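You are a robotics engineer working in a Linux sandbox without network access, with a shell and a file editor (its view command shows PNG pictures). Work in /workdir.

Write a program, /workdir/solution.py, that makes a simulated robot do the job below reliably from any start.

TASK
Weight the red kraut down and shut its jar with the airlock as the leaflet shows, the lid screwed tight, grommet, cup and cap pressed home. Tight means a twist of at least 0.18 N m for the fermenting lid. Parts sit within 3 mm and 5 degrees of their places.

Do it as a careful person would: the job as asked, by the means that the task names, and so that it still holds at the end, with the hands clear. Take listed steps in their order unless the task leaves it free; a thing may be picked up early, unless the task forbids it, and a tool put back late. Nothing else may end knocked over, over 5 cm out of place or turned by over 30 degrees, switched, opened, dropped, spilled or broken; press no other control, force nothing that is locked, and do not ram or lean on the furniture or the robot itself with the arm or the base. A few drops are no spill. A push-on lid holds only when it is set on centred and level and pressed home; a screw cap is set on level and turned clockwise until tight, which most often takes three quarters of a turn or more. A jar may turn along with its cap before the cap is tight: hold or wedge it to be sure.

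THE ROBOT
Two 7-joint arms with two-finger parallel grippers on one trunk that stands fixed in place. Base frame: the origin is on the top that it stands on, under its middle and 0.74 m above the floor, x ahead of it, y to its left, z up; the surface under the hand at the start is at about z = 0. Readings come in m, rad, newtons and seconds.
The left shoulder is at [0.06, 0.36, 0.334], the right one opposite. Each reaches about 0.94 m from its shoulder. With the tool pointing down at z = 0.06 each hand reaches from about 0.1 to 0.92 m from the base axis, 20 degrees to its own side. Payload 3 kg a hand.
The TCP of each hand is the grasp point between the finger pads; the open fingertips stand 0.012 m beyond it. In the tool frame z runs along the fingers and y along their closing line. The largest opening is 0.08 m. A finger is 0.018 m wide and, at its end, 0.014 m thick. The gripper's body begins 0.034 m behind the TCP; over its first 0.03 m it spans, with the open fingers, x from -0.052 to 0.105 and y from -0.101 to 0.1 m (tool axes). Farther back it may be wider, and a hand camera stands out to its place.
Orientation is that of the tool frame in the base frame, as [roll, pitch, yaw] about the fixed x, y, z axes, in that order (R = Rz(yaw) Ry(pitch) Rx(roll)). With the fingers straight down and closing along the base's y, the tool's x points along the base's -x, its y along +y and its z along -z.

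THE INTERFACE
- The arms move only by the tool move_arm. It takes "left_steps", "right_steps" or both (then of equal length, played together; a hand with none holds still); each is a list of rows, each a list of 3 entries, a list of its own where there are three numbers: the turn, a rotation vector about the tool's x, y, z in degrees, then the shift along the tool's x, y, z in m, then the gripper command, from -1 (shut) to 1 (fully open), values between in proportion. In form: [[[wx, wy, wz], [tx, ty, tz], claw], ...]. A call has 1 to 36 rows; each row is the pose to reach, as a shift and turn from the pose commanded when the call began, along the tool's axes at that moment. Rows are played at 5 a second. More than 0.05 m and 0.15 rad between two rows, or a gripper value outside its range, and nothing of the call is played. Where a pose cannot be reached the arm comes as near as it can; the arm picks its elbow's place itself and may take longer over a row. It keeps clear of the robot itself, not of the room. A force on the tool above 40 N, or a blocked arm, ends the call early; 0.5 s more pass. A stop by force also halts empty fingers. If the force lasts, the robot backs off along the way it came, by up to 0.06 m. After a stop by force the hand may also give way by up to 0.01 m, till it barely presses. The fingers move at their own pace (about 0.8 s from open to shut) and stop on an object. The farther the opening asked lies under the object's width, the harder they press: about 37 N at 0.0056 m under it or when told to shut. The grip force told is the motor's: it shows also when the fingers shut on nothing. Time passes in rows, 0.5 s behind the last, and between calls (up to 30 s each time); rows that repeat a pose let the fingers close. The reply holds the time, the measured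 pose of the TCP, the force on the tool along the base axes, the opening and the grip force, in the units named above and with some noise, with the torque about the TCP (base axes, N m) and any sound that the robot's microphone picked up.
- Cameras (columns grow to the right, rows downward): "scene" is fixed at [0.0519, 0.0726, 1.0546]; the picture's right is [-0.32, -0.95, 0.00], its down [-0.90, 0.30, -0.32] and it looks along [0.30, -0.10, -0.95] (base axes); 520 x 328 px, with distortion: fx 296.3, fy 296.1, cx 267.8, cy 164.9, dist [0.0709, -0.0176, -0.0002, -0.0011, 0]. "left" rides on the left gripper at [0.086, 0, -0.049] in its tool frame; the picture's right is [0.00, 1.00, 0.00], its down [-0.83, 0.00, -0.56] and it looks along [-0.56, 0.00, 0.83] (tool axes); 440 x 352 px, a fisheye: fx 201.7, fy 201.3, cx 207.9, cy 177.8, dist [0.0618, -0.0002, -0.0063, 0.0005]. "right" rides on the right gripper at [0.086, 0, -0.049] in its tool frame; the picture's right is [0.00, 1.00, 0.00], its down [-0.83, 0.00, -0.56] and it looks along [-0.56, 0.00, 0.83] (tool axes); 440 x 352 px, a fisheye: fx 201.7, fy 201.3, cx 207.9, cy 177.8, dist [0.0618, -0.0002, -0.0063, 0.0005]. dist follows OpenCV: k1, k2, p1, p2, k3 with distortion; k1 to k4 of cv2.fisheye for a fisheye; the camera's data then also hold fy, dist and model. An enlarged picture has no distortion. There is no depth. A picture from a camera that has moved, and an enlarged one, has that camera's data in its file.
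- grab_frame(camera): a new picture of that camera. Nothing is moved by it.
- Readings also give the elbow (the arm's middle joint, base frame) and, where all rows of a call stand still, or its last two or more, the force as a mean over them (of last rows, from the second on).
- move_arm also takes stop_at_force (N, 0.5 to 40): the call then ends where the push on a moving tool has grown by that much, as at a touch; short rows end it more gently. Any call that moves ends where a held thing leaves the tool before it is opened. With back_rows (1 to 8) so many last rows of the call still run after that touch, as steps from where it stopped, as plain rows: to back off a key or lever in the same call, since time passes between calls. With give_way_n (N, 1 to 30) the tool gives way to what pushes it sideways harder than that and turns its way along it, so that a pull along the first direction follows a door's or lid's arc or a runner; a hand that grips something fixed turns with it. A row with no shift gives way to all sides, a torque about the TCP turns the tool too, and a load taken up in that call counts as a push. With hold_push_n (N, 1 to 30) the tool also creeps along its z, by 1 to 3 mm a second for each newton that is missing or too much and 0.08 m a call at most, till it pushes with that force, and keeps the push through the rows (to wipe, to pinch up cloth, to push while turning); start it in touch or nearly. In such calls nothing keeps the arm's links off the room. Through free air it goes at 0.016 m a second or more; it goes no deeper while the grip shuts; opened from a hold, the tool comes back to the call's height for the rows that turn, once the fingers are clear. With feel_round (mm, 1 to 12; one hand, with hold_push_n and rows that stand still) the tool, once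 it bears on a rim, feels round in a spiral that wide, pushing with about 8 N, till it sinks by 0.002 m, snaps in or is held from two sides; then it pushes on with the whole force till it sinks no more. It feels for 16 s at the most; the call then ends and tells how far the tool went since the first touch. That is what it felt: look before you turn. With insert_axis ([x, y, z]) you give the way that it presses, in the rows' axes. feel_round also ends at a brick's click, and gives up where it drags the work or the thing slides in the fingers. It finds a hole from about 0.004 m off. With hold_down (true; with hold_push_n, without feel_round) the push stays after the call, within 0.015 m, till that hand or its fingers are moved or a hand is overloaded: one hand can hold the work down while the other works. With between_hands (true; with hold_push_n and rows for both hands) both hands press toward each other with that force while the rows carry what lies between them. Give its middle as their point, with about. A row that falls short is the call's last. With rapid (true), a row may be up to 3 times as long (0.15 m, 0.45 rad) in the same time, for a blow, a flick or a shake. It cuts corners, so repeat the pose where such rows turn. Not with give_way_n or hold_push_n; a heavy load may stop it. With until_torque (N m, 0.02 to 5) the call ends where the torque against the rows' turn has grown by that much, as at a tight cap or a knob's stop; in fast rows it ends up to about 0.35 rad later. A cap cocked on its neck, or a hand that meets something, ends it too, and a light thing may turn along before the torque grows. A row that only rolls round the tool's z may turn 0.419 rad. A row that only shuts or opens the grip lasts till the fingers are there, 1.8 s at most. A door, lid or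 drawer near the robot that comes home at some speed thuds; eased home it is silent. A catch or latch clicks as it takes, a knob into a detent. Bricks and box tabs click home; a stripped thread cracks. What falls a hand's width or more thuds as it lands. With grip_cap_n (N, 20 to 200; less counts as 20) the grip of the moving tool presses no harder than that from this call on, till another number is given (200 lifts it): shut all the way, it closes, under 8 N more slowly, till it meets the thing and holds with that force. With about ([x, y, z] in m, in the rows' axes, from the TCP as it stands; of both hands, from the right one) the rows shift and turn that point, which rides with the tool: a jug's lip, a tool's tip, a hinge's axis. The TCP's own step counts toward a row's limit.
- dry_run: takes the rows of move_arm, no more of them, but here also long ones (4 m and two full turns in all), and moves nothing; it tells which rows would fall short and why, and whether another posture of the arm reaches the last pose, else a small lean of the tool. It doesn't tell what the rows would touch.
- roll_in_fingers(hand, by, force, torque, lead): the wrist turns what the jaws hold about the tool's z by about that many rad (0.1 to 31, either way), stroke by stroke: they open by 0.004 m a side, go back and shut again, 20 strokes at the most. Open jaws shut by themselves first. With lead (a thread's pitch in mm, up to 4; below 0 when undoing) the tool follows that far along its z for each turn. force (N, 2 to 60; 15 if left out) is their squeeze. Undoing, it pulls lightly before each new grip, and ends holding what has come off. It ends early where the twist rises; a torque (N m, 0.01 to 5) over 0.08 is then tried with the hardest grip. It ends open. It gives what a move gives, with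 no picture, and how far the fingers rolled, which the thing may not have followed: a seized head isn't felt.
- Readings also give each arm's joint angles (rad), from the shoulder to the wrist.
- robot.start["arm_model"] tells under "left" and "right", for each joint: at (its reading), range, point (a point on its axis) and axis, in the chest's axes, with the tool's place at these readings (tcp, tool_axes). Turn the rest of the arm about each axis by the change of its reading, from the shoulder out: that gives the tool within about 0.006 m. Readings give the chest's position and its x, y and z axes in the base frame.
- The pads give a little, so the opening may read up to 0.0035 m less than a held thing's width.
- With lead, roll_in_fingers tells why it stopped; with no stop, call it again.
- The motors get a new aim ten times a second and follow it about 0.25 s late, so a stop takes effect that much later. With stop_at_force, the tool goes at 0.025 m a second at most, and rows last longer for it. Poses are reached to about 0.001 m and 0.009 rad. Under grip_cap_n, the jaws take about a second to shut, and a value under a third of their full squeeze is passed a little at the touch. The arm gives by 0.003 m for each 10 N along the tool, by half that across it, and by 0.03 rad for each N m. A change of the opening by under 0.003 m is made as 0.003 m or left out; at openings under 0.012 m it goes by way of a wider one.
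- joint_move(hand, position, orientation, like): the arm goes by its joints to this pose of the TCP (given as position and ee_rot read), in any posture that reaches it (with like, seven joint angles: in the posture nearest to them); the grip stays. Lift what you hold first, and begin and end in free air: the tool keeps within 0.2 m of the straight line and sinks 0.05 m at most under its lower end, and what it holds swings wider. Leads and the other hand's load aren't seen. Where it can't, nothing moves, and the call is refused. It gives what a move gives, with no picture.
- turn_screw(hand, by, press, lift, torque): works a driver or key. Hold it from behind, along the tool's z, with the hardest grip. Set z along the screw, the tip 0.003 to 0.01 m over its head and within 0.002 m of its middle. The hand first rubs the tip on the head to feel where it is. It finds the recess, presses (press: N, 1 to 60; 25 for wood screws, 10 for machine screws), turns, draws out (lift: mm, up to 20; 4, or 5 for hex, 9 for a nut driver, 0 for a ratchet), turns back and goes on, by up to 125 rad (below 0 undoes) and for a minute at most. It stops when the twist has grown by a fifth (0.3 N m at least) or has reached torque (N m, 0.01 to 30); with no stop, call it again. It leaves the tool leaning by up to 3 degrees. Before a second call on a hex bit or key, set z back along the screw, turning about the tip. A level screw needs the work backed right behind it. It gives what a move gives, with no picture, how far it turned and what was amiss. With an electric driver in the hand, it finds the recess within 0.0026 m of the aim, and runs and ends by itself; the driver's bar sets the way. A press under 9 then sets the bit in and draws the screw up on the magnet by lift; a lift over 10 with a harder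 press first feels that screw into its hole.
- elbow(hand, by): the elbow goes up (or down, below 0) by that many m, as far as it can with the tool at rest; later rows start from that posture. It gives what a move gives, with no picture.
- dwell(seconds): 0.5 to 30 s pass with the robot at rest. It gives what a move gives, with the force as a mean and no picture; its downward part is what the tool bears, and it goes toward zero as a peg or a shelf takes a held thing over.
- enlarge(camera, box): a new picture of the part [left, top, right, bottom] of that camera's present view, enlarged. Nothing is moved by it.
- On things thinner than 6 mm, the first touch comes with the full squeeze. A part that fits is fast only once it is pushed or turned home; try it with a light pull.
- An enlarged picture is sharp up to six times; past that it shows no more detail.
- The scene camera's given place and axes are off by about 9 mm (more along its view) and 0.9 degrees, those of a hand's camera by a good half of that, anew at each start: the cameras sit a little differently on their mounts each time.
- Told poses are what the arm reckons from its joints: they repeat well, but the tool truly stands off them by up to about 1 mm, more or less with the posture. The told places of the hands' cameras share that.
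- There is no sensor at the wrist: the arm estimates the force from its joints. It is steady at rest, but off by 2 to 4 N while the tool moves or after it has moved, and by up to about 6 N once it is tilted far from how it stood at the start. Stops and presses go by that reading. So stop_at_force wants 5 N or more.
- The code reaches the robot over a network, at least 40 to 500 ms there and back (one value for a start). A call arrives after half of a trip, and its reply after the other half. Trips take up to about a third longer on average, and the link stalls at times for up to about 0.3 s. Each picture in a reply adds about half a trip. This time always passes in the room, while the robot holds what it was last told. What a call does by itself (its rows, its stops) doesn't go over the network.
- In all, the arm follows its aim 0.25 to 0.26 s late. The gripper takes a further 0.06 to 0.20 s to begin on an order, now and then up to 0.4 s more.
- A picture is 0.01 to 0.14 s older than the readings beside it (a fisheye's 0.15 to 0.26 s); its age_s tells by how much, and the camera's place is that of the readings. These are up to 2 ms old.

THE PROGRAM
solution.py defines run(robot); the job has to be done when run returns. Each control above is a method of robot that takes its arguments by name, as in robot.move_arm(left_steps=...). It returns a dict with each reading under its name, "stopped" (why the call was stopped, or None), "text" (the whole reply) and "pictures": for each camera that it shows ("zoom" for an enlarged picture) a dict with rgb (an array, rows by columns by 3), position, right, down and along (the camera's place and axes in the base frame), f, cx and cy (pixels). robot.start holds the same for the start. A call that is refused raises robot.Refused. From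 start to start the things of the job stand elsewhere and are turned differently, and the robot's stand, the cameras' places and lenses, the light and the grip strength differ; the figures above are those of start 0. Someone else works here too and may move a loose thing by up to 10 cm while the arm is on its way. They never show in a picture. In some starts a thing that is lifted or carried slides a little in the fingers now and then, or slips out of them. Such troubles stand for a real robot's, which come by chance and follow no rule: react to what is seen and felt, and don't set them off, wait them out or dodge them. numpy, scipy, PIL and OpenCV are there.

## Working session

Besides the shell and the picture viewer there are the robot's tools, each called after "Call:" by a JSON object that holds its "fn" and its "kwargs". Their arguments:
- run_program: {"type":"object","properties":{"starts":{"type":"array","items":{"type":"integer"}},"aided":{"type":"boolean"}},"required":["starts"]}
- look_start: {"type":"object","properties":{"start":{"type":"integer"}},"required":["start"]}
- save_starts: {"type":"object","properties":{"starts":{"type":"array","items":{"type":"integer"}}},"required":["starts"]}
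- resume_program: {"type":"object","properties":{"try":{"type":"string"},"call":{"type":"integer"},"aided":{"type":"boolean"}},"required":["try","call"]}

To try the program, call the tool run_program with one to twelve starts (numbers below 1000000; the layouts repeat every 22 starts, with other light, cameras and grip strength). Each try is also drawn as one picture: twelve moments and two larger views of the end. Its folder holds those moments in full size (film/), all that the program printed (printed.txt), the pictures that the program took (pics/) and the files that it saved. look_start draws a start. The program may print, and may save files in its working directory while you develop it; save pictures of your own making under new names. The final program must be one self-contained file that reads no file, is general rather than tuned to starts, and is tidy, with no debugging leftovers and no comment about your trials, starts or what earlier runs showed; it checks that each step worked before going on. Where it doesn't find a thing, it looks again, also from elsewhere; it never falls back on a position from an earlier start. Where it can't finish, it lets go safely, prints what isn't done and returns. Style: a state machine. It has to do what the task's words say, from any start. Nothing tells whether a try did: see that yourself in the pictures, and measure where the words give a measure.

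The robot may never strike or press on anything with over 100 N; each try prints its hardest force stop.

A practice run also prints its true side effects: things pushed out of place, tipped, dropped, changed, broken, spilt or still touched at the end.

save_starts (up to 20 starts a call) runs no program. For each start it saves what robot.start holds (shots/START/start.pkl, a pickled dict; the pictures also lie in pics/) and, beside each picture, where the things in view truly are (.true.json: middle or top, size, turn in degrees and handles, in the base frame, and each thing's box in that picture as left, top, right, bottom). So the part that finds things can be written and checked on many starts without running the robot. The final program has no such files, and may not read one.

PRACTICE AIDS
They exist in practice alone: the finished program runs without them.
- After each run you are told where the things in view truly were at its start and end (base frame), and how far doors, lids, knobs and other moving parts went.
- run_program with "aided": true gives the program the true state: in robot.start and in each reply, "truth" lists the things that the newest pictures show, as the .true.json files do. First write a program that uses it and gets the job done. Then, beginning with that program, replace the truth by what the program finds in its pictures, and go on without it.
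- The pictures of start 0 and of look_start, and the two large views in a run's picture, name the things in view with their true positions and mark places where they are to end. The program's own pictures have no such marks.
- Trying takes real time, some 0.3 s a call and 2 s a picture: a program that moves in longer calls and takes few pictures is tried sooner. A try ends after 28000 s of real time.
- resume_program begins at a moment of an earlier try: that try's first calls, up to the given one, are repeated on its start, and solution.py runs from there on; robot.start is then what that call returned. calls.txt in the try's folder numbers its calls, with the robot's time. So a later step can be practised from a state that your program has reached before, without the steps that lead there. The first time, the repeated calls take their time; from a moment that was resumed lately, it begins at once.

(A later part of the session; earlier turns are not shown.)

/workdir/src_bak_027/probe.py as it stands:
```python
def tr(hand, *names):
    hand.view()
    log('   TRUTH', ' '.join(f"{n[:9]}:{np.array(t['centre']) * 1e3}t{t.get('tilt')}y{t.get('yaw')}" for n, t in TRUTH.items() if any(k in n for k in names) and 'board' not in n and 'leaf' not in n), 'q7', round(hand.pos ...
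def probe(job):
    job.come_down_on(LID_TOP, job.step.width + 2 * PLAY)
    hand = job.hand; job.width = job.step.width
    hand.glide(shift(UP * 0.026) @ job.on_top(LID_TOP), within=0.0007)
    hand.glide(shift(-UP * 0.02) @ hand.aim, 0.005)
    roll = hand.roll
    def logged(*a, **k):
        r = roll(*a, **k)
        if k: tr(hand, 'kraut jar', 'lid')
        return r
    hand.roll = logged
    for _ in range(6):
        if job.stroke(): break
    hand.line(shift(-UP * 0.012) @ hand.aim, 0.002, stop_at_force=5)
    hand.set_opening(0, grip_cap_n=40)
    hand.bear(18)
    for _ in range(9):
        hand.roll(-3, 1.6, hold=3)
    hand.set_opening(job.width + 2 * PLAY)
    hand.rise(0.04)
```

```bash
cd /workdir && ls && wc -l src/*.py && cat src/p7_job.py
```

```text
build.py
core.py
data.py
ed.py
geo.py
lg
log.txt
mock.py
mont.py
off.py
pics
runs
shots
show.py
solution.py
sq
src
src_bak_019
src_bak_025
src_bak_027
src_bak_030
start0
v
    46 src/dev1.py
    30 src/dev2.py
    30 src/dev3.py
   117 src/devlog.py
   103 src/p0_head.py
   111 src/p1_things.py
   224 src/p2a_view.py
   245 src/p2b_find.py
   202 src/p3_arm.py
   305 src/p4_hand.py
   250 src/p5_lookout.py
    97 src/p6_steps.py
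   372 src/p7_job.py
    25 src/probe.py
  2157 total
# ---------------------------------------------------------------- the job

class Job:
    """The state machine. Each state is a method that returns the next one; a setback leads to recover.

    prepare, then for each step: find, pick, examine, set_on, check, and where the part needs it press or
    screw and check again; at last finish. A part that is held the wrong way goes by set_aside."""

    PATIENCE = 19                     # setbacks that one step may take
    AFRESH = 4, 8, 12, 16             # after so many, the part is put down and the whole table is looked over
    CHECKS = 3                        # times that a part is checked before it is set anew

    def __init__(self, robot):
        self.rig = Rig(robot)
        self.lookout = Lookout(self.rig)
        self.bodies = self.rig.bodies
        self.steps = list(STEPS)      # those still to do
        self.width = 0                # of the part, where it is gripped
        self.checks = 0               # of the part, since it was picked up
        self.fast = False             # whether it has been pressed or screwed home

    def run(self, state):
        while state:
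            try:
                state = state()
            except Setback as setback:
                state = self.note(setback)

    def note(self, setback):
        print(f"{self.step.shape.name}: {setback}")
        self.rig.setbacks += 1
        return self.recover if self.rig.setbacks <= self.PATIENCE else self.give_up

    @property
    def step(self):
        return self.steps[0]

    @property
    def hand(self):
        return self.rig.busy

    @property
    def part(self):
        return self.hand.held() if self.hand.load else self.bodies[self.step.shape]

    def seat(self):
        """The part as it is to sit: on its base, and as near to the jar's axis as that allows."""
        base = self.bodies[self.step.base].foot
        return Body(self.step.shape, [*(base + self.bodies[JAR].foot)[:2] / 2, base[2] + self.step.seat])

    def above_seat(self):
        return self.part.foot[2] - self.seat().foot[2]

    def sits(self, aside, above, tilt):
        """Whether the part is on its seat within the given bounds."""
        off = norm((self.part.foot - self.bodies[JAR].foot)[:2])
        return off < aside and abs(self.above_seat()) < above and self.part.tilt < tilt

    def worth_fastening(self):
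        """Whether the part rests on its seat well enough to be made fast."""
        return self.sits(0.004, self.step.proud, self.step.askew) and self.checks < self.CHECKS

    def gripped(self):
        hand = self.hand
        return -0.002 < self.width - hand.opening < 0.004 + self.step.squash and hand.reading("gripper_force") > 1.5

    # ------------------------------------------------------------ getting the part

    def prepare(self):
        """Raises the hands and draws them back from the leaflet, then looks over the table."""
        for hand in self.rig.hands:
            hand.rise(max(0.37 - hand.tool[2, 3], 0))
            hand.line(shift(X * min(0.5 - hand.tool[0, 3], 0)) @ hand.aim, 0.04)
            hand.parking = hand.posture
        for hand in self.rig.hands:
            self.rig.park(hand)
        self.lookout.survey()
        return self.find

    def find(self):
        if self.rig.setbacks in self.AFRESH:
            self.lookout.survey()
        self.lookout.find(self.seat())
        return self.check if self.worth_fastening() else self.pick

    def pick(self):
        """Goes to the part, makes sure that it is still there, grips it and lifts it."""
        rig, lookout, step, body = self.rig, self.lookout, self.step, self.part
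        stack = lookout.stack_points() - self.seat().foot
        tools, widths, costs = step.grasps(body, stack, rig.points(step.shape), lookout.ground)
        index = rig.approach(rig.hands, tools, tools @ shift(-UP * 0.07), costs)
        hand, self.width = self.hand, widths[index]
        hand.set_opening(self.width + PLAY)
        hand.rest()
        others = lookout.hiding(body.middle, step.shape)
        seen = measure(body, [hand.view(body)], stiffness([0.003, 0.003, 0.0007], 1.5), others)
        if not seen:
            raise Setback("it is no longer where it was")
        lookout.know(seen)
        goal = pose(swing(body.axis, seen.axis), seen.middle) @ shift(-body.middle) @ tools[index]
        hand.glide(goal @ shift(-UP * 0.03), within=0.001)
        hand.line(goal, 0.005, stop_at_force=8)
        if norm(hand.tool[:3, 3] - goal[:3, 3]) > 0.003:
            raise Setback("the fingers met something on the way")
        hand.set_opening(self.width - step.squash if step.squash else 0, grip_cap_n=step.squeeze)
        if step.squash and hand.opening < self.width - step.squash - 0.0025:
            hand.set_opening(max(self.width - step.squash, hand.opening + 0.0031))
        if not self.gripped():
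            raise Setback("the fingers did not close on it")
        load = self.bodies.pop(step.shape).moved(inverse(hand.tool))
        centred = step.aside * np.sign(load.middle[1]) if self.width == step.width else 0
        hand.load, self.checks, self.fast = load.moved(shift(Y * (centred - load.middle[1]))), 0, False
        if hand.line(shift(UP * 0.02) @ hand.aim, 0.002, stop_at_force=11)["stopped"]:
            hand.line(goal, 0.002)
            self.let_go()
            raise Setback("it is stuck where it is")
        hand.rise(0.05)
        return self.examine

    def examine(self):
        """Measures the load, and decides whether it can go to its seat as it is held."""
        self.hand.rest()
        if not self.gripped():
            raise Setback("it slipped out of the fingers")
        return self.set_on if self.measure_load() and self.let_go_height() is not None else self.set_aside

    def measure_load(self):
        dent = max(self.width - self.hand.opening - 0.0005, 0) if self.step.squash else 0
        return self.lookout.measure_load(1 - dent / (2 * self.step.shape.radius))

    def let_go_height(self):
        """How far above its seat the load can be let go; None if the way it is held won't do."""
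        if self.width != self.step.width:
            return None
        return self.step.let_go_height(inverse(self.hand.load.frame), self.lookout.stack_points() - self.seat().foot)

    # ------------------------------------------------------------ setting it down

    def set_on(self):
        """Carries the part over the jar, measures its base, lowers it to its seat and lets go."""
        rig, lookout, hand, step = self.rig, self.lookout, self.hand, self.step
        seat = self.seat()
        clear = lookout.stack_points()[:, 2].max() - seat.foot[2]
        offsets, costs = self.viewpoints(clear)
        spins = seat.frame @ pose(turn(UP, np.radians(np.arange(0, 360, 15))))[:, None]
        tools, starts = (spins @ shift(away) @ inverse(hand.load.frame) for away in (0 * offsets, offsets))
        rig.approach([hand], tools.reshape(-1, 4, 4), starts.reshape(-1, 4, 4), np.tile(costs, len(spins)))
        hand.rest()
        lookout.find_stack([hand.view()], seat.foot, lookout.MOVED)
        if norm(self.seat().foot - seat.foot) > 0.015:
            raise Setback("the jar has been moved")
        views = [hand.view(self.bodies[step.base])]
        if not lookout.measure_base(step.base, views):
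            raise Setback(f"the {step.base.name} is not made out")
        hand.glide(self.aligned(clear + 0.012))
        hand.rest()
        if not self.measure_load() or self.part.tilt > 10 or self.let_go_height() is None:
            raise Setback("it has shifted in the fingers")
        lookout.measure_base(step.base, views + [hand.view(self.bodies[step.base])])
        height = self.let_go_height()
        hand.glide(self.aligned(clear + 0.004), within=0.0005)
        hand.line(self.aligned(height or -0.003), 0.003, stop_at_force=7)
        if self.above_seat() > height + step.proud:
            raise Setback("it does not go down to its seat")
        self.let_go()
        self.lookout.suppose(self.seat().moved(shift(UP * max(self.above_seat() - height, 0))))
        return self.check

    def viewpoints(self, clear):
        """The best shifts of the load off its seat, in its own axes, to see the base past it; and their costs."""
        hand, hold = self.hand, inverse(self.hand.load.frame)
        back = unit(np.cross(hold[:3, 1], UP))
        offsets = grid([0.04, 0.065, 0.09, 0.115], [0, 0.03, -0.03, 0.06, -0.06], [clear + 0.025, clear + 0.05])
        offsets = offsets @ np.array([back, np.cross(UP, back), UP])
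        marks = self.bodies[self.step.base].points()
        marks = marks[marks[:, 2] > marks[:, 2].max() - 0.024][::3]
        costs = []
        for tool in self.seat().frame @ shift(offsets) @ hold:
            sight = Sight(hand.lens, tool, hand.mount, hand.opening, [hand.load.moved(tool)])
            costs.append(10 * (1 - sight.sees(marks).mean()) + 40 * norm(sight.eye - marks.mean(0)))
        best = np.argsort(costs)[:3]
        return offsets[best], np.array(costs)[best]

    def aligned(self, height):
        """The tool pose that has the load upright, so high above its seat."""
        return pose(swing(self.part.axis, UP), self.seat().at(height)) @ shift(-self.part.foot) @ self.hand.tool

    def let_go(self):
        hand = self.hand
        self.lookout.suppose(hand.held())
        hand.load = None
        hand.set_opening(self.width + PLAY, grip_cap_n=200)
        hand.line(hand.aim @ shift(-UP * 0.025), 0.008)
        hand.rise(0.06)
        hand.set_opening(OPEN)

    def set_aside(self):
        """Puts the part down on a free spot, turned so that it can be gripped better."""
        rig, hand, ground, shape = self.rig, self.hand, self.lookout.ground, self.step.shape
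        edges = gripper_edges(self.width + PLAY)
        ways, rests = [], {0: 9 * (shape is CUP), 180: 12, **dict.fromkeys(shape.lies, 1)}
        for tool in pose(pointing_down(0, np.arange(-40, 62, 3))):
            body = hand.load.moved(tool)
            fall = max(0.003 - carry(tool, edges)[:, 2].min() + body.lowest(), 0)
            awkward = min(cost + abs(body.tilt - tilt) / 4 for tilt, cost in rests.items())
            ways.append((awkward + 100 * fall + 50 * (fall > 0.008),
                         shift(UP * (fall - body.lowest()) - body.middle * [1, 1, 0]) @ tool))
        spots = grid(spaced(0.22, 0.42, 0.02), spaced(-0.44, 0.44, 0.02), [0])
        spots = spots[np.min([norm((spots - each.arm.point[0])[:, :2]) for each in rig.hands], 0) > 0.25]
        spots[:, 2] = ground.level(spots)
        ring = turn(UP, np.radians(np.arange(0, 360, 30))) @ X * (shape.reach + 0.025)
        even = (ground.level(spots[:, None] + ring) == spots[:, 2:]).all(1) & (spots[:, 2] < 2 * BOARD)
        things = rig.points()
        room = np.minimum(cKDTree(things).query(spots + UP * 0.02)[0], 0.12)
        chance = 0.01 * (1 + rig.setbacks) * rig.rng.random(len(spots))
        spots = spots[np.argsort(0.1 * norm(spots - hand.tool[:3, 3]) - room * even + chance)[:8]]
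        tools = pose(turn(UP, np.radians(np.arange(0, 360, 20)))[:, None], spots).reshape(-1, 4, 4)
        tools = tools @ min(ways, key=lambda way: way[0])[1]
        tools = tools[[ground.gap(carry(tool, edges)) > 0.002 and gripper_gap(tool, OPEN, things) > 0.012
                       for tool in tools]]
        index = rig.approach([hand], tools, shift(UP * 0.06) @ tools)
        hand.line(tools[index], 0.005, stop_at_force=6)
        self.let_go()
        rig.setbacks += 1
        return self.find if rig.setbacks <= self.PATIENCE else self.give_up

    # ------------------------------------------------------------ making it fast

    def check(self):
        """Looks at the part that was set: it is home, is still to be made fast, or has to be set anew."""
        step = self.step
        self.lookout.measure_set(step.shape)
        fasten = self.screw if step.shape is LID else self.press if step.press else None
        if (self.fast or not fasten) and self.sits(*(SNAPPED if self.rig.snapped else HOME)):
            foot = self.seat().foot
            self.lookout.know(Body(step.shape, foot if fasten else [*self.part.foot[:2], foot[2]]))
            self.lookout.stack.append(self.steps.pop(0).shape)
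            if step.press:
                self.rig.sounds.clear()
            self.rig.setbacks, self.checks, self.fast = 0, 0, False
            return self.find if self.steps else self.finish
        self.checks += 1
        if fasten and self.worth_fastening():
            return fasten
        raise Setback("it does not sit as it should")

    def touch_down(self, height, opening):
        """Comes straight down on the part that was set, until the fingertips touch it at a height on it."""
        hand, shape = self.hand, self.step.shape
        tools = pose(pointing_down(np.arange(0, 360, 15)), self.part.at(height) + UP * FINGERTIP)
        self.rig.approach([hand], tools, shift(UP * 0.05) @ tools, 40 * abs(tools[:, :3, 0] @ self.part.axis))
        hand.rest()
        if not self.lookout.measure_base(shape, [hand.view(self.part)]):
            raise Setback("it is no longer where it was")
        hand.set_opening(opening)
        goal = pose(hand.aim[:3, :3], self.part.at(height) + UP * FINGERTIP)
        hand.glide(shift(UP * (shape.height - height + 0.006)) @ goal, within=0.0007)
        if not hand.line(shift(-UP * 0.008) @ goal, 0.003, stop_at_force=6)["stopped"]:
            raise Setback("the fingertips did not meet it")
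        if hand.tool[2, 3] > goal[2, 3] + 0.005:
            raise Setback("the fingertips met something else")

    def felt_above_seat(self, height):
        """How far above its seat the part is, by the fingertips that rest at a height on it."""
        return self.hand.tool[2, 3] - FINGERTIP - self.seat().at(height)[2]

    def press(self):
        """Presses the part with the fingertips, harder and harder, until it snaps in and stays so.

        Where nothing is heard under the hardest push, it is enough that the part is felt to be down."""
        rig, hand, (height, opening) = self.rig, self.hand, self.step.press
        self.touch_down(height, opening)
        for force in (8, 14, 20, 26, 30)[:4 if self.step.shape is SEAL else 5]:
            heard = len(rig.sounds)
            hand.line(hand.aim, hold=8, hold_push_n=force)
            if rig.sounds:
                hand.rest(2)
            if rig.snapped:
                break
        down = self.felt_above_seat(height) < 0.0013
        hand.line(shift(UP * 0.01) @ hand.aim, 0.002)
        hand.rise(0.03)
        hand.set_opening(OPEN)
        self.fast = rig.snapped or (down and len(rig.sounds) == heard)
        return self.check

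    def screw(self):
        """Screws the lid on by its knob, pressing down so that the jar cannot turn along.

        It is tight once the twist has stopped three strokes close together; if it is not down then, it is undone."""
        hand, self.width = self.hand, self.step.width
        self.touch_down(LID_TOP, self.width + 2 * PLAY)
        stalls, turned = [], 0
        for stroke in range(30):
            if stroke == 0 or hand.roll_room[0] < (0.4 if stalls else 1.9):
                self.take_knob()
            hand.bear(16)
            room = hand.roll_room[0]
            told = hand.roll(*((10, 1.5) if stalls else (87, 2.5)), PITCH, until_torque=TWIST)["text"]
            if "out of reach" in told:
                raise Setback("the wrist does not turn any further")
            turned += room - hand.roll_room[0]
            stalls = [angle for angle in stalls if turned - angle < 0.4] + [turned] * ("torque grew" in told)
            if len(stalls) == 3 or turned > 5 * np.pi:
                break
        self.fast = len(stalls) == 3 and self.felt_above_seat(LID_TOP) < 0.0022
        hand.set_opening(self.width + 2 * PLAY)
        if len(stalls) == 3 and not self.fast:
            hand.call("roll_in_fingers", hand=hand.side, by=-turned - 1, force=35, lead=-PITCH / MM)
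            hand.aim, self.checks = hand.tool, self.CHECKS
            hand.set_opening(self.width + 2 * PLAY)
        hand.rise(0.04)
        hand.set_opening(OPEN)
        return self.check

    def take_knob(self):
        """Winds the wrist back, and grips the lid's knob with the fingertips resting on the lid."""
        hand = self.hand
        hand.set_opening(self.width + 2 * PLAY)
        hand.rise(0.009)
        hand.roll(np.degrees(0.55 - hand.roll_room[1]), 20)
        hand.line(shift(-UP * 0.014) @ hand.aim, 0.003, stop_at_force=5)
        hand.set_opening(0, grip_cap_n=40)
        if not self.gripped():
            raise Setback("the fingers did not close on its knob")

    # ------------------------------------------------------------ setbacks and the end

    def recover(self):
        """Backs the hand off, and takes the step up again from what it has or has not in its fingers."""
        self.back_off()
        if self.hand.load:
            return self.set_aside if self.rig.setbacks + 1 in self.AFRESH else self.examine
        return self.find if self.lookout.ground else self.prepare

    def back_off(self):
        hand, lookout = self.hand, self.lookout
        if hand.load and not self.gripped():
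            lost, hand.load = hand.held(), None
            fallen = Body(lost.shape, [*lost.foot[:2], BOARD])
            lookout.suppose(self.seat().moved(shift(UP * self.step.proud)) if lookout.on_jar(lost) else fallen)
        if not hand.load and hand.asked_opening < self.width:
            hand.set_opening(self.width + PLAY, grip_cap_n=200)
        if hand.tool[2, 3] < 0.3:
            hand.rise(0.06)
        if not hand.load:
            hand.set_opening(OPEN)

    def give_up(self):
        """Puts down what is held, and tells what is left undone."""
        print("Not done:", ", ".join(step.shape.name for step in self.steps))
        for _ in range(3):
            with contextlib.suppress(Setback):
                self.back_off()
                if self.hand.load:
                    self.set_aside()
                break
        return self.finish

    def finish(self):
        """Gets both hands clear."""
        for hand in self.rig.hands:
            with contextlib.suppress(Setback):
                self.rig.park(hand)
        if not self.steps:
            print("Done: the kraut is weighted down and the jar is shut with its airlock.")
        return None


def run(robot):
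    job = Job(robot)
    job.run(job.prepare)
```

```bash
cd /workdir && cat src/p0_head.py src/p1_things.py src/p6_steps.py
```

```text
"""Weights the red kraut down and shuts its jar with the airlock, in the leaflet's order.

Every part is a body of revolution. The hand cameras, calibrated against the fingers, find the
parts by colour and measure them by fitting their outlines. A state machine (class Job) takes each
part through find, pick, set, fasten and check. Lengths are in metres, except in the tables
marked as millimetres.
"""
import contextlib
import itertools

import cv2
import numpy as np
from scipy.sparse.csgraph import dijkstra
from scipy.spatial import cKDTree
from scipy.spatial.transform import Rotation

MM = 0.001
X, Y, UP = np.eye(3)
SIDES = ("left", "right")


class Setback(Exception):
    """A step did not work out; the state machine decides what comes next."""


class NoWay(Setback):
    """An arm cannot get somewhere by one way; another way may do."""


# ---------------------------------------------------------------- geometry

def norm(v):
    return np.linalg.norm(v, axis=-1)


def unit(v):
    v = np.asarray(v, float)
    return v / np.maximum(norm(v), 1e-12)[..., None]


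def dot(a, b):
    return (a * b).sum(-1)


def degrees_between(a, b):
    return np.degrees(np.arccos(np.clip(dot(a, b), -1, 1)))


def turn(axis, angle):
    """Rotation matrices about a unit axis, for an angle or an array of angles (rad)."""
    k = np.cross(np.eye(3), axis)
    angle = np.asarray(angle, float)[..., None, None]
    return np.eye(3) + np.sin(angle) * k + (1 - np.cos(angle)) * (k @ k)


def swing(a, b):
    """The shortest rotation that takes unit vector a to unit vector b."""
    normal = np.cross(a, b)
    axis = unit(normal) if norm(normal) > 1e-9 else across(a)[0]
    return turn(axis, np.arctan2(norm(normal), a @ b))


def across(axis):
    """Two unit vectors that make a right-handed frame with the axis."""
    first = unit(np.cross(Y if abs(axis[1]) < 0.9 else X, axis))
    return first, np.cross(axis, first)


def pose(rotation=np.eye(3), position=(0, 0, 0)):
    """Homogeneous transforms; stacks of rotations and positions broadcast."""
    rotation, position = np.asarray(rotation), np.asarray(position)
    out = np.zeros(np.broadcast_shapes(rotation.shape[:-2], position.shape[:-1]) + (4, 4))
    out[..., :3, :3], out[..., :3, 3], out[..., 3, 3] = rotation, position, 1
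    return out


def shift(offset):
    return pose(position=offset)


def inverse(t):
    back = np.swapaxes(t[..., :3, :3], -1, -2)
    return pose(back, -(back @ t[..., :3, 3:])[..., 0])


def carry(t, points):
    """Points (n, 3) moved by a transform, or by each of a stack of transforms."""
    return points @ np.swapaxes(t[..., :3, :3], -1, -2) + t[..., None, :3, 3]


def grid(*ranges):
    return np.stack(np.meshgrid(*ranges, indexing="ij"), -1).reshape(-1, len(ranges))


def spaced(low, high, step):
    return np.linspace(low, high, int(np.ceil(abs(high - low) / step - 1e-9)) + 1)


def pointing_down(yaw, lean=0.0):
    """Tool axes (degrees): fingers down, the camera side raised by lean and facing along yaw."""
    return turn(UP, np.radians(yaw)) @ turn(Y, np.radians(np.add(lean, 180)))


# ---------------------------------------------------------------- the things

BOARD = 0.01                          # top of the boards that the parts lie on
REACH_X, BEHIND_X, REACH_Y = 0.685, -0.3, (-0.7, 0.65)    # the arms keep inside these bounds
CEILING = (0.08, 0.25), (0.8, 0.75)   # and under this line, given as its x and its z


class Shape:
    """A body of revolution: its profile (radius, height) runs from the foot outward, up and back.

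    lies tells the tilts (degrees) at which it can rest on its side."""

    def __init__(self, name, colour, profile, lies=()):
        self.name, self.colour, self.lies = name, colour, lies
        self.profile = MM * np.array(profile, float)
        self.radius, self.height = self.profile.max(0)
        self.reach = np.hypot(self.radius, self.height / 2)
        points = []
        for a, b in zip(self.profile, self.profile[1:]):
            for part in spaced(0, 1, 0.004 / max(norm(b - a), 0.004)):
                radius, height = a + (b - a) * part
                angle = spaced(0, 2 * np.pi, 0.005 / max(radius, 0.003))[1:]
                points.append(np.c_[radius * np.cos(angle), radius * np.sin(angle), height + 0 * angle])
        self.points = np.vstack(points)


class Body:
    """A shape at a place: the middle of its foot and its axis."""

    def __init__(self, shape, foot, axis=UP):
        self.shape, self.foot, self.axis = shape, np.array(foot, float), unit(axis)
        self.frame = pose(np.array([*across(self.axis), self.axis]).T, self.foot)

    @classmethod
    def around(cls, shape, middle, axis):
        return cls(shape, middle - axis * shape.height / 2, axis)

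    def at(self, height):
        return self.foot + self.axis * height

    @property
    def middle(self):
        return self.at(self.shape.height / 2)

    @property
    def tilt(self):
        return degrees_between(self.axis, UP)

    def moved(self, t):
        return Body(self.shape, carry(t, self.foot[None])[0], t[:3, :3] @ self.axis)

    def points(self):
        return carry(self.frame, self.shape.points)

    def lowest(self):
        radius, height = self.shape.profile.T
        return self.foot[2] + (height * self.axis[2] - radius * norm(self.axis[:2])).min()

    def first_hit(self, origins, directions, beyond=0.0):
        """How far each ray goes, from beyond on, until it meets the body; infinite if it misses."""
        o = ((origins - self.foot) @ self.frame[:3, :3]).T[..., None]
        d = (directions @ self.frame[:3, :3]).T[..., None]
        (radius, height), (out, rise) = self.shape.profile[:-1].T, np.diff(self.shape.profile, axis=0).T
        rise = np.where(rise == 0, 1e-5, rise)
        base, slope = radius + out / rise * (o[2] - height), out / rise * d[2]
        a = d[0] ** 2 + d[1] ** 2 - slope ** 2 + 1e-12
        b = o[0] * d[0] + o[1] * d[1] - base * slope
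        square = b * b - a * (o[0] ** 2 + o[1] ** 2 - base ** 2)
        t = (np.multiply.outer([-1, 1], np.sqrt(abs(square))) - b) / a
        part = (o[2] + t * d[2] - height) / rise
        return np.where((square >= 0) & (part >= 0) & (part <= 1) & (t > beyond), t, np.inf).min((0, 2))

    def edges(self, eye, step):
        """Points and tangents along the rims, and along the flanks as they outline from the eye."""
        local = (eye - self.foot) @ self.frame[:3, :3]
        points, tangents = [], []
        for radius, height in np.unique(self.shape.profile[self.shape.profile[:, 0] > 0], axis=0):
            angle = spaced(0, 2 * np.pi, min(step / radius, 0.3))[1:]
            points.append(np.c_[radius * np.cos(angle), radius * np.sin(angle), height + 0 * angle])
            tangents.append(np.c_[-np.sin(angle), np.cos(angle), 0 * angle])
        for a, b in zip(self.shape.profile, self.shape.profile[1:]):
            out, rise = b - a
            cosine = (a[0] + out / rise * (local[2] - a[1])) / norm(local[:2]) if rise > 0.004 else 1
            if abs(cosine) < 0.97:
                for angle in np.arctan2(local[1], local[0]) + np.arccos(cosine) * np.array([-1, 1]):
                    lift = np.array([[np.cos(angle), np.sin(angle), 0], UP])
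                    part = spaced(0.15, 0.85, min(step / rise, 0.35))[:, None]
                    points.append((a + (b - a) * part) @ lift)
                    tangents.append(unit((b - a) @ lift) + 0 * part)
        return carry(self.frame, np.vstack(points)), np.vstack(tangents) @ self.frame[:3, :3].T


# Profiles in millimetres.
JAR = Shape("jar", "magenta", [(0, 0), (59.2, 0), (59.2, 10), (57, 10), (57, 91.5), (46.7, 102), (46.7, 122),
                               (42.8, 122), (42.8, 102), (53, 91), (53, 88.5), (0, 88.5)])
DISC = Shape("packing disc", "green", [(0, 0), (40.9, 0), (40.9, 3.4), (6, 3.4), (6, 28.2), (4.5, 30), (0, 30)])
WEIGHT = Shape("weight", "blue", [(6.9, 0), (38.4, 0), (38.4, 12), (17, 12), (17, 28), (6.9, 28), (6.9, 0)])
SEAL = Shape("seal", "orange", [(39, 0), (42, 0), (42, 8), (46.9, 8), (46.9, 10.5), (39, 10.5), (39, 0)])
LID = Shape("lid", "white", [(49, 0), (51.8, 0), (51.8, 20), (24, 20), (24, 40), (8.6, 40), (8.6, 17), (49, 17),
                             (49, 0)])
GROMMET = Shape("grommet", "black", [(5.3, 0), (7.7, 0), (7.7, 10), (14, 10), (14, 20), (6, 20), (5.3, 0)],
                lies=(90, 58))
CUP = Shape("cup", "white", [(0, 0), (4.6, 0), (4.6, 19), (17.5, 19), (17.5, 41.1), (17.5, 42.5), (17.5, 58.4),
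                             (14.7, 58.4), (14.7, 22), (4.6, 22), (4.6, 66), (0, 66)], lies=(90,))
BELL = Shape("bell", "yellow", [(7.2, 0), (9.5, 0), (9.5, 37.5), (0, 37.5), (0, 35), (6.1, 35), (6.1, 1.3), (7.2, 0)],
             lies=(90,))
CAP = Shape("cap", "red", [(18, 0), (20.9, 0), (20.9, 24), (0, 24), (0, 22), (18, 22), (18, 0)], lies=(90,))
STAND = Shape("cup's stand", "brown", [(6.5, 0), (15, 0), (15, 20), (6.5, 20), (6.5, 0)])
PARTS = (DISC, WEIGHT, SEAL, LID, GROMMET, CUP, BELL, CAP)


# ---------------------------------------------------------------- the leaflet's steps

PAD_MIDDLE, PAD_HALF = 0.003, 0.008   # where a pad's middle is along the tool, and half its size
LID_TOP, PITCH = 0.02, 0.004          # height of the lid round its knob, and its thread's pitch
TWIST = 0.27                          # N m at which the lid is taken as tight; the task asks for 0.18
HOME = 0.0026, 0.0024, 4              # how far aside, above and askew (degrees) a finished part may measure
SNAPPED = 0.004, 0.004, 7             # the same for one that was heard to snap home
PLAY = 0.007                          # how much wider than a part the fingers open


class Step:
    """One part of the leaflet: where it goes, how it is held and how it is made fast.

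    Its foot belongs seat above its base's foot. Each of its grips is two heights that the pads come between,
    and its width there. The fingers close aside off its axis, with a force of squeeze or, if it is soft,
    squashing it by squash. It may be let go up to drop above its seat, and may rest up to proud above that,
    askew by so many degrees, until it is made fast. press tells at what height on it the fingertips press,
    and how far apart. The lengths are given in millimetres."""

    def __init__(self, shape, base, seat, grips, aside=0, squeeze=20, squash=0, drop=0, proud=3, askew=10, press=()):
        self.shape, self.base, self.squeeze, self.askew = shape, base, squeeze, askew
        self.seat, self.aside, self.squash, self.drop, self.proud = MM * np.array([seat, aside, squash, drop, proud])
        self.grips, self.press = MM * np.array(grips), [MM * length for length in press]
        self.width = self.grips[0, 2]

    def holds(self):
        """Ways to hold the part: tool poses in its frame, with their leans, widths and costs."""
        for low, high, width in self.grips:
            lean, out, height, side = grid(np.arange(-176, 180, 8), [0, 0.003, 0.006],
                                           spaced(low - 0.003, high + 0.003, max((high - low) / 12, 0.0015)),
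                                           [1, -1] if self.aside else [0]).T
            pad = np.c_[out * np.sign(lean), side * self.aside, height]
            tools = pose(pointing_down(0, lean), pad) @ shift(-UP * PAD_MIDDLE)
            line = carry(inverse(tools), np.outer(spaced(low, high, MM), UP))[..., ::2] - [0, PAD_MIDDLE]
            touch = (abs(line) < PAD_HALF).all(-1).sum(1) * MM
            costs = 3 * (1 - np.minimum(touch / min(high - low, 2 * PAD_HALF), 1)) + 100 * out
            costs += 15 * abs(height - (low + high) / 2)
            for i in np.flatnonzero((touch > 0.0055) & ((out == 0) | (abs(lean) > 20))):
                yield tools[i], lean[i], width, costs[i]
        if self.shape.radius < OPEN / 2:
            radius, height = self.shape.profile.T
            end = min(radius[height == 0].max(), radius[height == self.shape.height].max())
            endways = pose(turn(X, np.pi / 2), UP * self.shape.height / 2)
            for out in np.arange(0, end + 0.003, 0.002):
                yield endways @ shift(-UP * (PAD_MIDDLE + out)), 180, self.shape.height, 3 + 200 * out

    def let_go_height(self, hold, stack):
        """How far above its seat a part so held can be let go, given points of the stack round the seat."""
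        if abs(hold[2, 1]) < 0.2 and -28 < np.degrees(np.arctan2(hold[2, 0], -hold[2, 2])) < 95:
            for height in spaced(0, self.drop, 0.002):
                if min(gripper_gap(shift(UP * height) @ hold, self.width + play, stack) for play in (0, PLAY)) > 0.001:
                    return height
        return None

    def grasps(self, body, stack, things, ground):
        """Tool poses, widths and costs to take the part as it lies; dear ones serve only to set it aside."""
        holds, leans, widths, costs = map(np.array, zip(*self.holds()))
        tools = body.frame @ pose(turn(UP, np.radians(np.arange(0, 360, 10))))[:, None] @ holds
        steep = tools[..., 2, 2] < -0.6
        for i in np.flatnonzero(steep.any(0)):
            height = self.let_go_height(holds[i], stack) if widths[i] == self.width else None
            if gripper_gap(holds[i], widths[i] + PLAY, self.shape.points) < 0.001:
                steep[:, i] = False
            elif height is None:
                costs[i] += 20 + abs((leans[i] + 169) % 360 - 180) / (2 if body.tilt > 135 else 60)
            else:
                costs[i] += abs(leans[i]) / 15 + 250 * height
        things = things[norm(things - body.middle) < 0.25]
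        edges = {width: gripper_edges(width + PLAY) for width in set(widths)}
        found, blocked = {}, {}
        for i, spin in sorted(zip(*np.nonzero(steep.T)), key=lambda pair: costs[pair[0]]):
            tool, kind = tools[spin, i], (spin, leans[i], holds[i, 1, 3] > 0.03)
            if kind in found or any(norm(tool[:3, 3] - place) < depth for place, depth in blocked.get(kind, ())):
                continue
            gap = 0.02 if ground.gap(carry(tool, edges[widths[i]])) > 0.0018 else 0
            for back in (0, 0.02, 0.045):
                if gap > 0.001:
                    gap = min(gap, gripper_gap(tool @ shift(-UP * back), widths[i] + PLAY, things))
            if gap > 0.001:
                found[kind] = tool, widths[i], costs[i] + 0.006 / gap
            else:
                blocked.setdefault(kind, []).append((tool[:3, 3], 0.001 - gap))
        if not found:
            raise Setback("there is no room to grip it")
        return map(np.array, zip(*found.values()))


STEPS = (
    Step(DISC, JAR, 88.5, [(3.4, 28, 12)], squeeze=35, askew=4),
    Step(WEIGHT, DISC, 3.4, [(12, 28, 34)], squeeze=40, askew=4),
    Step(SEAL, JAR, 114, [(0, 10.5, 7.9)], aside=43, drop=8, proud=9, press=(10.5, 80)),
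    Step(LID, JAR, 109, [(20, 40, 48)], squeeze=35, proud=9, askew=4),
    Step(GROMMET, LID, 30, [(10, 20, 28), (0, 10, 15.4)], squash=3.5, drop=4, proud=5, press=(20, 12)),
    Step(CUP, GROMMET, 1.8, [(19, 58, 35)], drop=6, proud=6, press=(58.4, 20)),
    Step(BELL, LID, 62.8, [(0, 37.5, 19)], drop=14),
    Step(CAP, LID, 82.8, [(0, 24, 41.8)], proud=5, press=(24, 16)),
)
```

```bash
cd /workdir && cat src/p4_hand.py src/probe.py
```

```text
# ---------------------------------------------------------------- the hands

OPEN = 0.08                           # the largest opening
GIVE = 0.0003                         # how far the arm gives along the tool for each newton


class Hand:
    """Moves one arm and takes its camera's pictures. Both hands share the readings and the list of sounds."""

    def __init__(self, robot, side, readings, sounds):
        self.robot, self.side, self.readings, self.sounds = robot, side, readings, sounds
        self.arm = Arm(side, robot.start)
        self.outward = 1 if side == "left" else -1
        self.aim, self.asked_opening = self.tool, OPEN       # the pose and the opening last commanded
        self.load = None              # what the hand holds, as a body in the tool's axes
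        self.parking = self.posture   # the posture in which it waits while the other hand works
        picture = robot.start["pictures"].get(side) or self.call("grab_frame", camera=side)["pictures"][side]
        self.lens = Lens(picture)
        self.mount = inverse(self.tool) @ told_camera(picture)
        self.gain = 1.0
        self.calibrated = False

    def call(self, control, **arguments):
        try:
            reply = getattr(self.robot, control)(**arguments)
        except self.robot.Refused as refusal:
            raise NoWay(f"{control} was refused: {refusal}") from None
        self.readings.update(reply)
        self.sounds += [sound for sound in str(reply.get("heard")).split(", ") if sound in ("snap", "pop")]
        if self.load and "left the tool" in (reply.get("stopped") or ""):
            self.aim = self.tool
            raise Setback("it slipped out of the fingers")
        return reply

    def reading(self, name):
        return np.array(self.readings[f"{self.side}_{name}"], float)

    @property
    def tool(self):
        return pose(Rotation.from_euler("xyz", self.reading("ee_rot")).as_matrix(), self.reading("position"))

    @property
    def posture(self):
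        return self.reading("joint angles")

    @property
    def opening(self):
        return float(self.reading("width"))

    @property
    def roll_room(self):
        """How far (rad) the wrist can still roll clockwise, and how far back."""
        return (self.arm.high[6] - self.posture[6], self.posture[6] - self.arm.low[6])[::self.arm.sense]

    def extra_balls(self):
        """Balls that cover the fingers and the load."""
        balls = [[0, side * (self.opening / 2 + out), z, radius]
                 for side in (1, -1) for out, z, radius in ((0.007, 0.002, 0.014), (0.014, -0.02, 0.018))]
        if self.load:
            points = self.load.points()
            cells = np.unique(np.floor((points - points.min(0)) / 0.03), axis=0, return_inverse=True)[1].ravel()
            for cell in range(cells.max() + 1):
                centre = points[cells == cell].mean(0)
                balls.append([*centre, norm(points[cells == cell] - centre).max()])
        return np.array(balls)

    def rows(self, spin, offset, count, hold=0):
        """Rows that make a turn (degrees) and a shift in even steps, and then stand still."""
        claw = float(np.clip(2 * self.asked_opening / OPEN - 1, -1, 1))
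        return [[(spin * part).tolist(), (offset * part).tolist(), claw]
                for part in np.minimum(np.arange(1, count + hold + 1) / count, 1)]

    def rows_to(self, goal, step, hold=0):
        """Rows along the straight line from the commanded pose to the goal."""
        change = inverse(self.aim) @ goal
        spin, offset = Rotation.from_matrix(change[:3, :3]).as_rotvec(degrees=True), change[:3, 3]
        count = max(min(norm(offset) / step, 36 - hold), norm(offset) / 0.048, norm(spin) / 7, 1)
        return self.rows(spin, offset, int(np.ceil(count)), hold)

    def play(self, rows, goal, **options):
        """Plays rows that end at the goal, and notes where that leaves the commanded pose."""
        reply = self.call("move_arm", **{f"{self.side}_steps": rows}, **options)
        way, miss = unit(goal[:3, 3] - self.aim[:3, 3]), self.tool[:3, 3] - goal[:3, 3]
        if "on the row's line" in reply["text"] and "until_torque" not in options:
            self.aim = shift(way * (miss @ way)) @ goal
        elif reply["stopped"] or "hold_push_n" in options or "out of reach" in reply["text"]:
            self.aim = self.tool
        else:
            self.aim = goal
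        return reply

    def line(self, goal, step=0.025, hold=0, **options):
        return self.play(self.rows_to(goal, step, hold), goal, **options)

    def roll(self, degrees, step, pitch=0.0, hold=0, **options):
        """Turns the tool about its own z, following a thread of the given pitch."""
        spin, offset = UP * degrees, UP * pitch * degrees / 360
        rows = self.rows(spin, offset, int(abs(degrees) // step) + 1, hold)
        return self.play(rows, self.aim @ pose(turn(UP, np.radians(degrees)), offset), **options)

    def glide(self, goal, step=0.025, within=None):
        """A straight move through free air; if need be it is made good until the tool is within so much."""
        aim = goal
        for _ in range(3):
            reply = self.line(aim, step, **({"stop_at_force": 10} if step < 0.01 else {}))
            if reply["stopped"]:
                raise Setback(f"the {self.side} hand was stopped: {reply['stopped']}")
            if within:
                self.rest()
            miss = goal[:3, 3] - self.tool[:3, 3]
            if norm(miss) > 0.004:
                raise NoWay(f"the {self.side} hand falls short")
            if not within or norm(miss[:2]) < within:
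                return
            aim = shift(0.7 * miss) @ aim

    def rise(self, height):
        self.line(shift(UP * height) @ self.aim, 0.015)

    def bear(self, force):
        """Leans on what the hand touches with about that force, by the arm's own give."""
        for share in (0.8, 0.6):
            self.rest()
            excess = np.clip(self.reading("force")[2] - force, -20, 20)
            if abs(excess) > 3:
                self.rise(share * excess * GIVE)

    def can_reach(self, goal):
        reply = self.call("dry_run", **{f"{self.side}_steps": self.rows_to(goal, 0.025)})
        return not reply.get(f"{self.side} hand would fall short")

    def set_opening(self, opening, **options):
        self.asked_opening = min(opening, OPEN)
        self.line(self.aim, hold=2, **options)

    def hop(self, start, goal):
        """A straight move of the joints, in pieces over which the tool stays near its chord."""
        tools = self.arm.tools(np.linspace(start, goal, 9))
        path = tools[:, :3, 3]
        if (norm(path - np.linspace(path[0], path[-1], 9)).max() > 0.08 or abs(goal - start).max() > 1.8
                or path[:, 2].min() < path[[0, -1], 2].min() - 0.02):
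            self.hop(start, (start + goal) / 2)
            self.hop((start + goal) / 2, goal)
            return
        reply = self.call("joint_move", hand=self.side, position=path[-1].tolist(), like=goal.tolist(),
                          orientation=Rotation.from_matrix(tools[-1, :3, :3]).as_euler("xyz").tolist())
        self.aim = self.tool if reply["stopped"] else tools[-1]
        if reply["stopped"]:
            raise Setback(f"the {self.side} arm was stopped: {reply['stopped']}")

    def rest(self, seconds=0.5):
        self.call("dwell", seconds=seconds)

    def picture(self, points=None):
        """The camera's whole picture, or an enlargement of the part that shows the points."""
        if points is None:
            return self.call("grab_frame", camera=self.side)["pictures"][self.side]
        pixels = self.lens.pixels(carry(inverse(self.tool @ self.mount), points))
        middle = (pixels.min(0) + pixels.max(0)) / 2
        half = np.clip(np.ptp(pixels, axis=0).max() / 2 + 8, 37, 150)
        middle = np.clip(middle, half, self.lens.size - half)
        box = [int(edge) for edge in (*(middle - half), *(middle + half))]
        return self.call("enlarge", camera=self.side, box=box)["pictures"]["zoom"]

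    def view(self, body=None, squeezed=1.0):
        """A view of everything, or a close one of a body.

        For a load that is squeezed to a share of its width, space is stretched to make it round again."""
        points = body and body.middle + 1.3 * body.shape.reach * np.vstack([np.eye(3), -np.eye(3)])
        carried = [self.held()] if self.load and not (body and body.shape is self.load.shape) else []
        scales = np.array([1, squeezed, 1])
        mount = pose(scales[:, None] * self.mount[:3, :3], self.mount[:3, 3] / scales)
        return View(self.picture(points), self.tool, mount, self.opening / squeezed, self.gain, carried)

    def held(self):
        """Where the load is in the room."""
        return self.load.moved(self.tool)

    def calibrate_camera(self):
        """Finds how the camera really sits on the tool, and its colour cast. Needs the table in view."""
        shots = []
        for opening in (0.012, 0.04, OPEN):
            self.set_opening(opening)
            self.rest()
            shots.append((self.picture(carry(self.tool, finger_edges(max(opening, 0.04))[0])), self.opening))
        mount, share = calibrate(shots, self.mount)
        if share > 0.5:
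            self.mount, self.calibrated = mount, True
        self.gain = self.gain * self.view().balance()


class Rig:
    """Both hands, and what is known of the things round them."""

    def __init__(self, robot):
        self.readings = dict(robot.start)
        self.sounds = []              # since the last push fit was done: snaps of going home, pops of coming loose
        self.hands = [Hand(robot, side, self.readings, self.sounds) for side in SIDES]
        self.bodies = {}              # shape: where it was last seen, unless it is held
        self.fixtures = grid(spaced(0.45, 0.7, 0.025), spaced(-0.5, 0.45, 0.025), spaced(0.03, 0.28, 0.05))
        self.busy = self.hands[0]     # the hand that works; the other one is parked
        self.setbacks = 0             # in the present step; the more, the more the choice of postures varies
        self.rng = np.random.default_rng(0)

    @property
    def snapped(self):
        return self.sounds.count("snap") > self.sounds.count("pop")

    def other(self, hand):
        return self.hands[hand is self.hands[0]]

    def points(self, *but):
        return np.vstack([self.fixtures] + [body.points() for shape, body in self.bodies.items() if shape not in but])

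    def space(self, hand):
        """Where a hand may go while the other one is parked."""
        other = self.other(hand)
        centres, radii = other.arm.balls(other.parking[None], other.extra_balls())
        return Space(hand.arm, hand.extra_balls(), self.points(), (centres[0], radii))

    def travel(self, hand, posture):
        """Takes the arm to a posture, round everything that is known."""
        for _ in range(3):
            if abs(hand.posture - posture).max() < 0.02:
                return
            path = self.space(hand).route(hand.posture, posture, self.rng)
            if path is None:
                continue
            for stop in path[1:]:
                hand.hop(hand.posture, stop)
                if abs(hand.posture - stop).max() > 0.3:
                    break
            if norm(hand.tool[:3, 3] - hand.arm.tools(posture[None])[0, :3, 3]) < 0.01:
                return
        raise NoWay(f"no free way for the {hand.side} arm")

    def ranked(self, hand, tools, costs=0.0, space=None, gripper=True, each=3):
        """Clear postures for the tool poses, the best first: (cost, pose index, posture)."""
        index, q = hand.arm.postures(tools, 120)
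        cost = (costs + self.setbacks * self.rng.random(len(tools)))[index]
        cost = cost + hand.arm.strain(q) + 0.25 * norm((q - hand.posture) * JOINT_WEIGHT)
        order = np.argsort(cost)
        space, taken = space or self.space(hand), np.zeros(len(tools), int)
        for chunk in np.array_split(order, len(order) // 300 + 1):
            chunk = chunk[taken[index[chunk]] < each]
            for i in chunk[space.gap(q[chunk], gripper) > 0.008] if len(chunk) else ():
                taken[index[i]] += 1
                if taken[index[i]] <= each:
                    yield cost[i], index[i], q[i]

    def go(self, hand, tools, costs=0.0):
        """Takes the hand to the best of the tool poses that it can get to; tells which."""
        trouble = NoWay(f"the {hand.side} hand cannot get there")
        for _, index, posture in itertools.islice(self.ranked(hand, tools, costs, each=1), 5):
            try:
                self.travel(hand, posture)
                return index
            except NoWay as no_way:
                trouble = no_way
        raise trouble

    def approaches(self, hand, tools, starts, costs):
        """Ways to reach tool poses along straight lines from their starts, or from above these.

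        Yields (cost, pose index, posture to begin in), the best first."""
        space = self.space(hand)
        for cost, index, posture in itertools.islice(self.ranked(hand, tools, costs, space, False, 2), 150):
            for rise in (0, 0.04, 0.08, 0.12):
                posture = hand.arm.nearest(shift(UP * rise) @ starts[index], posture)
                if posture is None or space.gap(posture[None], False) < 0.005:
                    break
                if space.gap(posture[None]) > 0.005:
                    yield cost, index, posture
                    break

    def approach(self, hands, tools, starts, costs=0.0):
        """Takes the hand that suits best to the start for one of the tool poses; tells which pose."""
        ways = [(*way, hand) for hand in hands
                for way in itertools.islice(self.approaches(hand, tools, starts, costs), 4)]
        trouble = NoWay("no hand can get there")
        for _, index, posture, hand in sorted(ways, key=lambda way: way[0]):
            try:
                self.take_turn(hand)
                self.travel(hand, posture)
                if hand.can_reach(tools[index]):
                    if norm(hand.aim - starts[index]).max() > 0.002:
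                        hand.glide(starts[index])
                    return index
            except NoWay as no_way:
                trouble = no_way
        raise trouble

    def take_turn(self, hand):
        """Makes a hand the one that works, and gets the other out of its way."""
        if hand is not self.busy:
            self.park(self.busy)
            self.busy = hand

    def park(self, hand):
        places = grid([0.3, 0.36], hand.outward * np.array([0.45, 0.5]), [0.38])
        if norm(places - hand.tool[:3, 3]).min() > 0.03:
            self.go(hand, pose(pointing_down(spaced(-60, 60, 30), 15)[:, None], places).reshape(-1, 4, 4))
        hand.parking = hand.posture


def tr(hand):
    hand.view()
    log('   TRUTH', ' '.join(f"{n[-7:]}:{np.array(t['centre']) * 1e3}t{t.get('tilt')}" for n, t in TRUTH.items() if any(k in n for k in ('cap', 'cup', 'grommet', 'bell', 'lid'))))
def listen(hand, s=1.5):
    hand.rest(s); log(f"      rest z{hand.tool[2,3]*1e3:.1f} F{hand.reading('force')}")
def pull(job, force):
    hand = job.hand; job.width = job.step.width
    hand.set_opening(job.width + PLAY)
    goal = pose(hand.aim[:3, :3], job.part.at(0.016) + UP * PAD_MIDDLE)
    hand.line(goal, 0.005, stop_at_force=8)
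    hand.set_opening(0, grip_cap_n=20); listen(hand)
    for i in range(force):
        r = hand.line(shift(UP * 0.001) @ hand.aim, 0.001); listen(hand, 0.5)
        if 'pop' in r['text'] or hand.tool[2, 3] - goal[2, 3] > 0.003: break
    hand.line(goal, 0.002, stop_at_force=6)
    hand.set_opening(job.width + PLAY); hand.rise(0.04); tr(hand)
def probe(job):
    hand = job.hand
    job.touch_down(*job.step.press)
    hand.line(hand.aim, hold=8, hold_push_n=12)
    r = hand.line(hand.aim, hold=35, hold_push_n=22)
    log({k: v for k, v in r.items() if 'snap' in str(v) and k != 'text'})
    listen(hand, 2); hand.line(hand.aim, hold=8, hold_push_n=30); listen(hand, 2)
    hand.rise(0.04); log(hand.sounds)
    log('== pull'); pull(job, 5)
```

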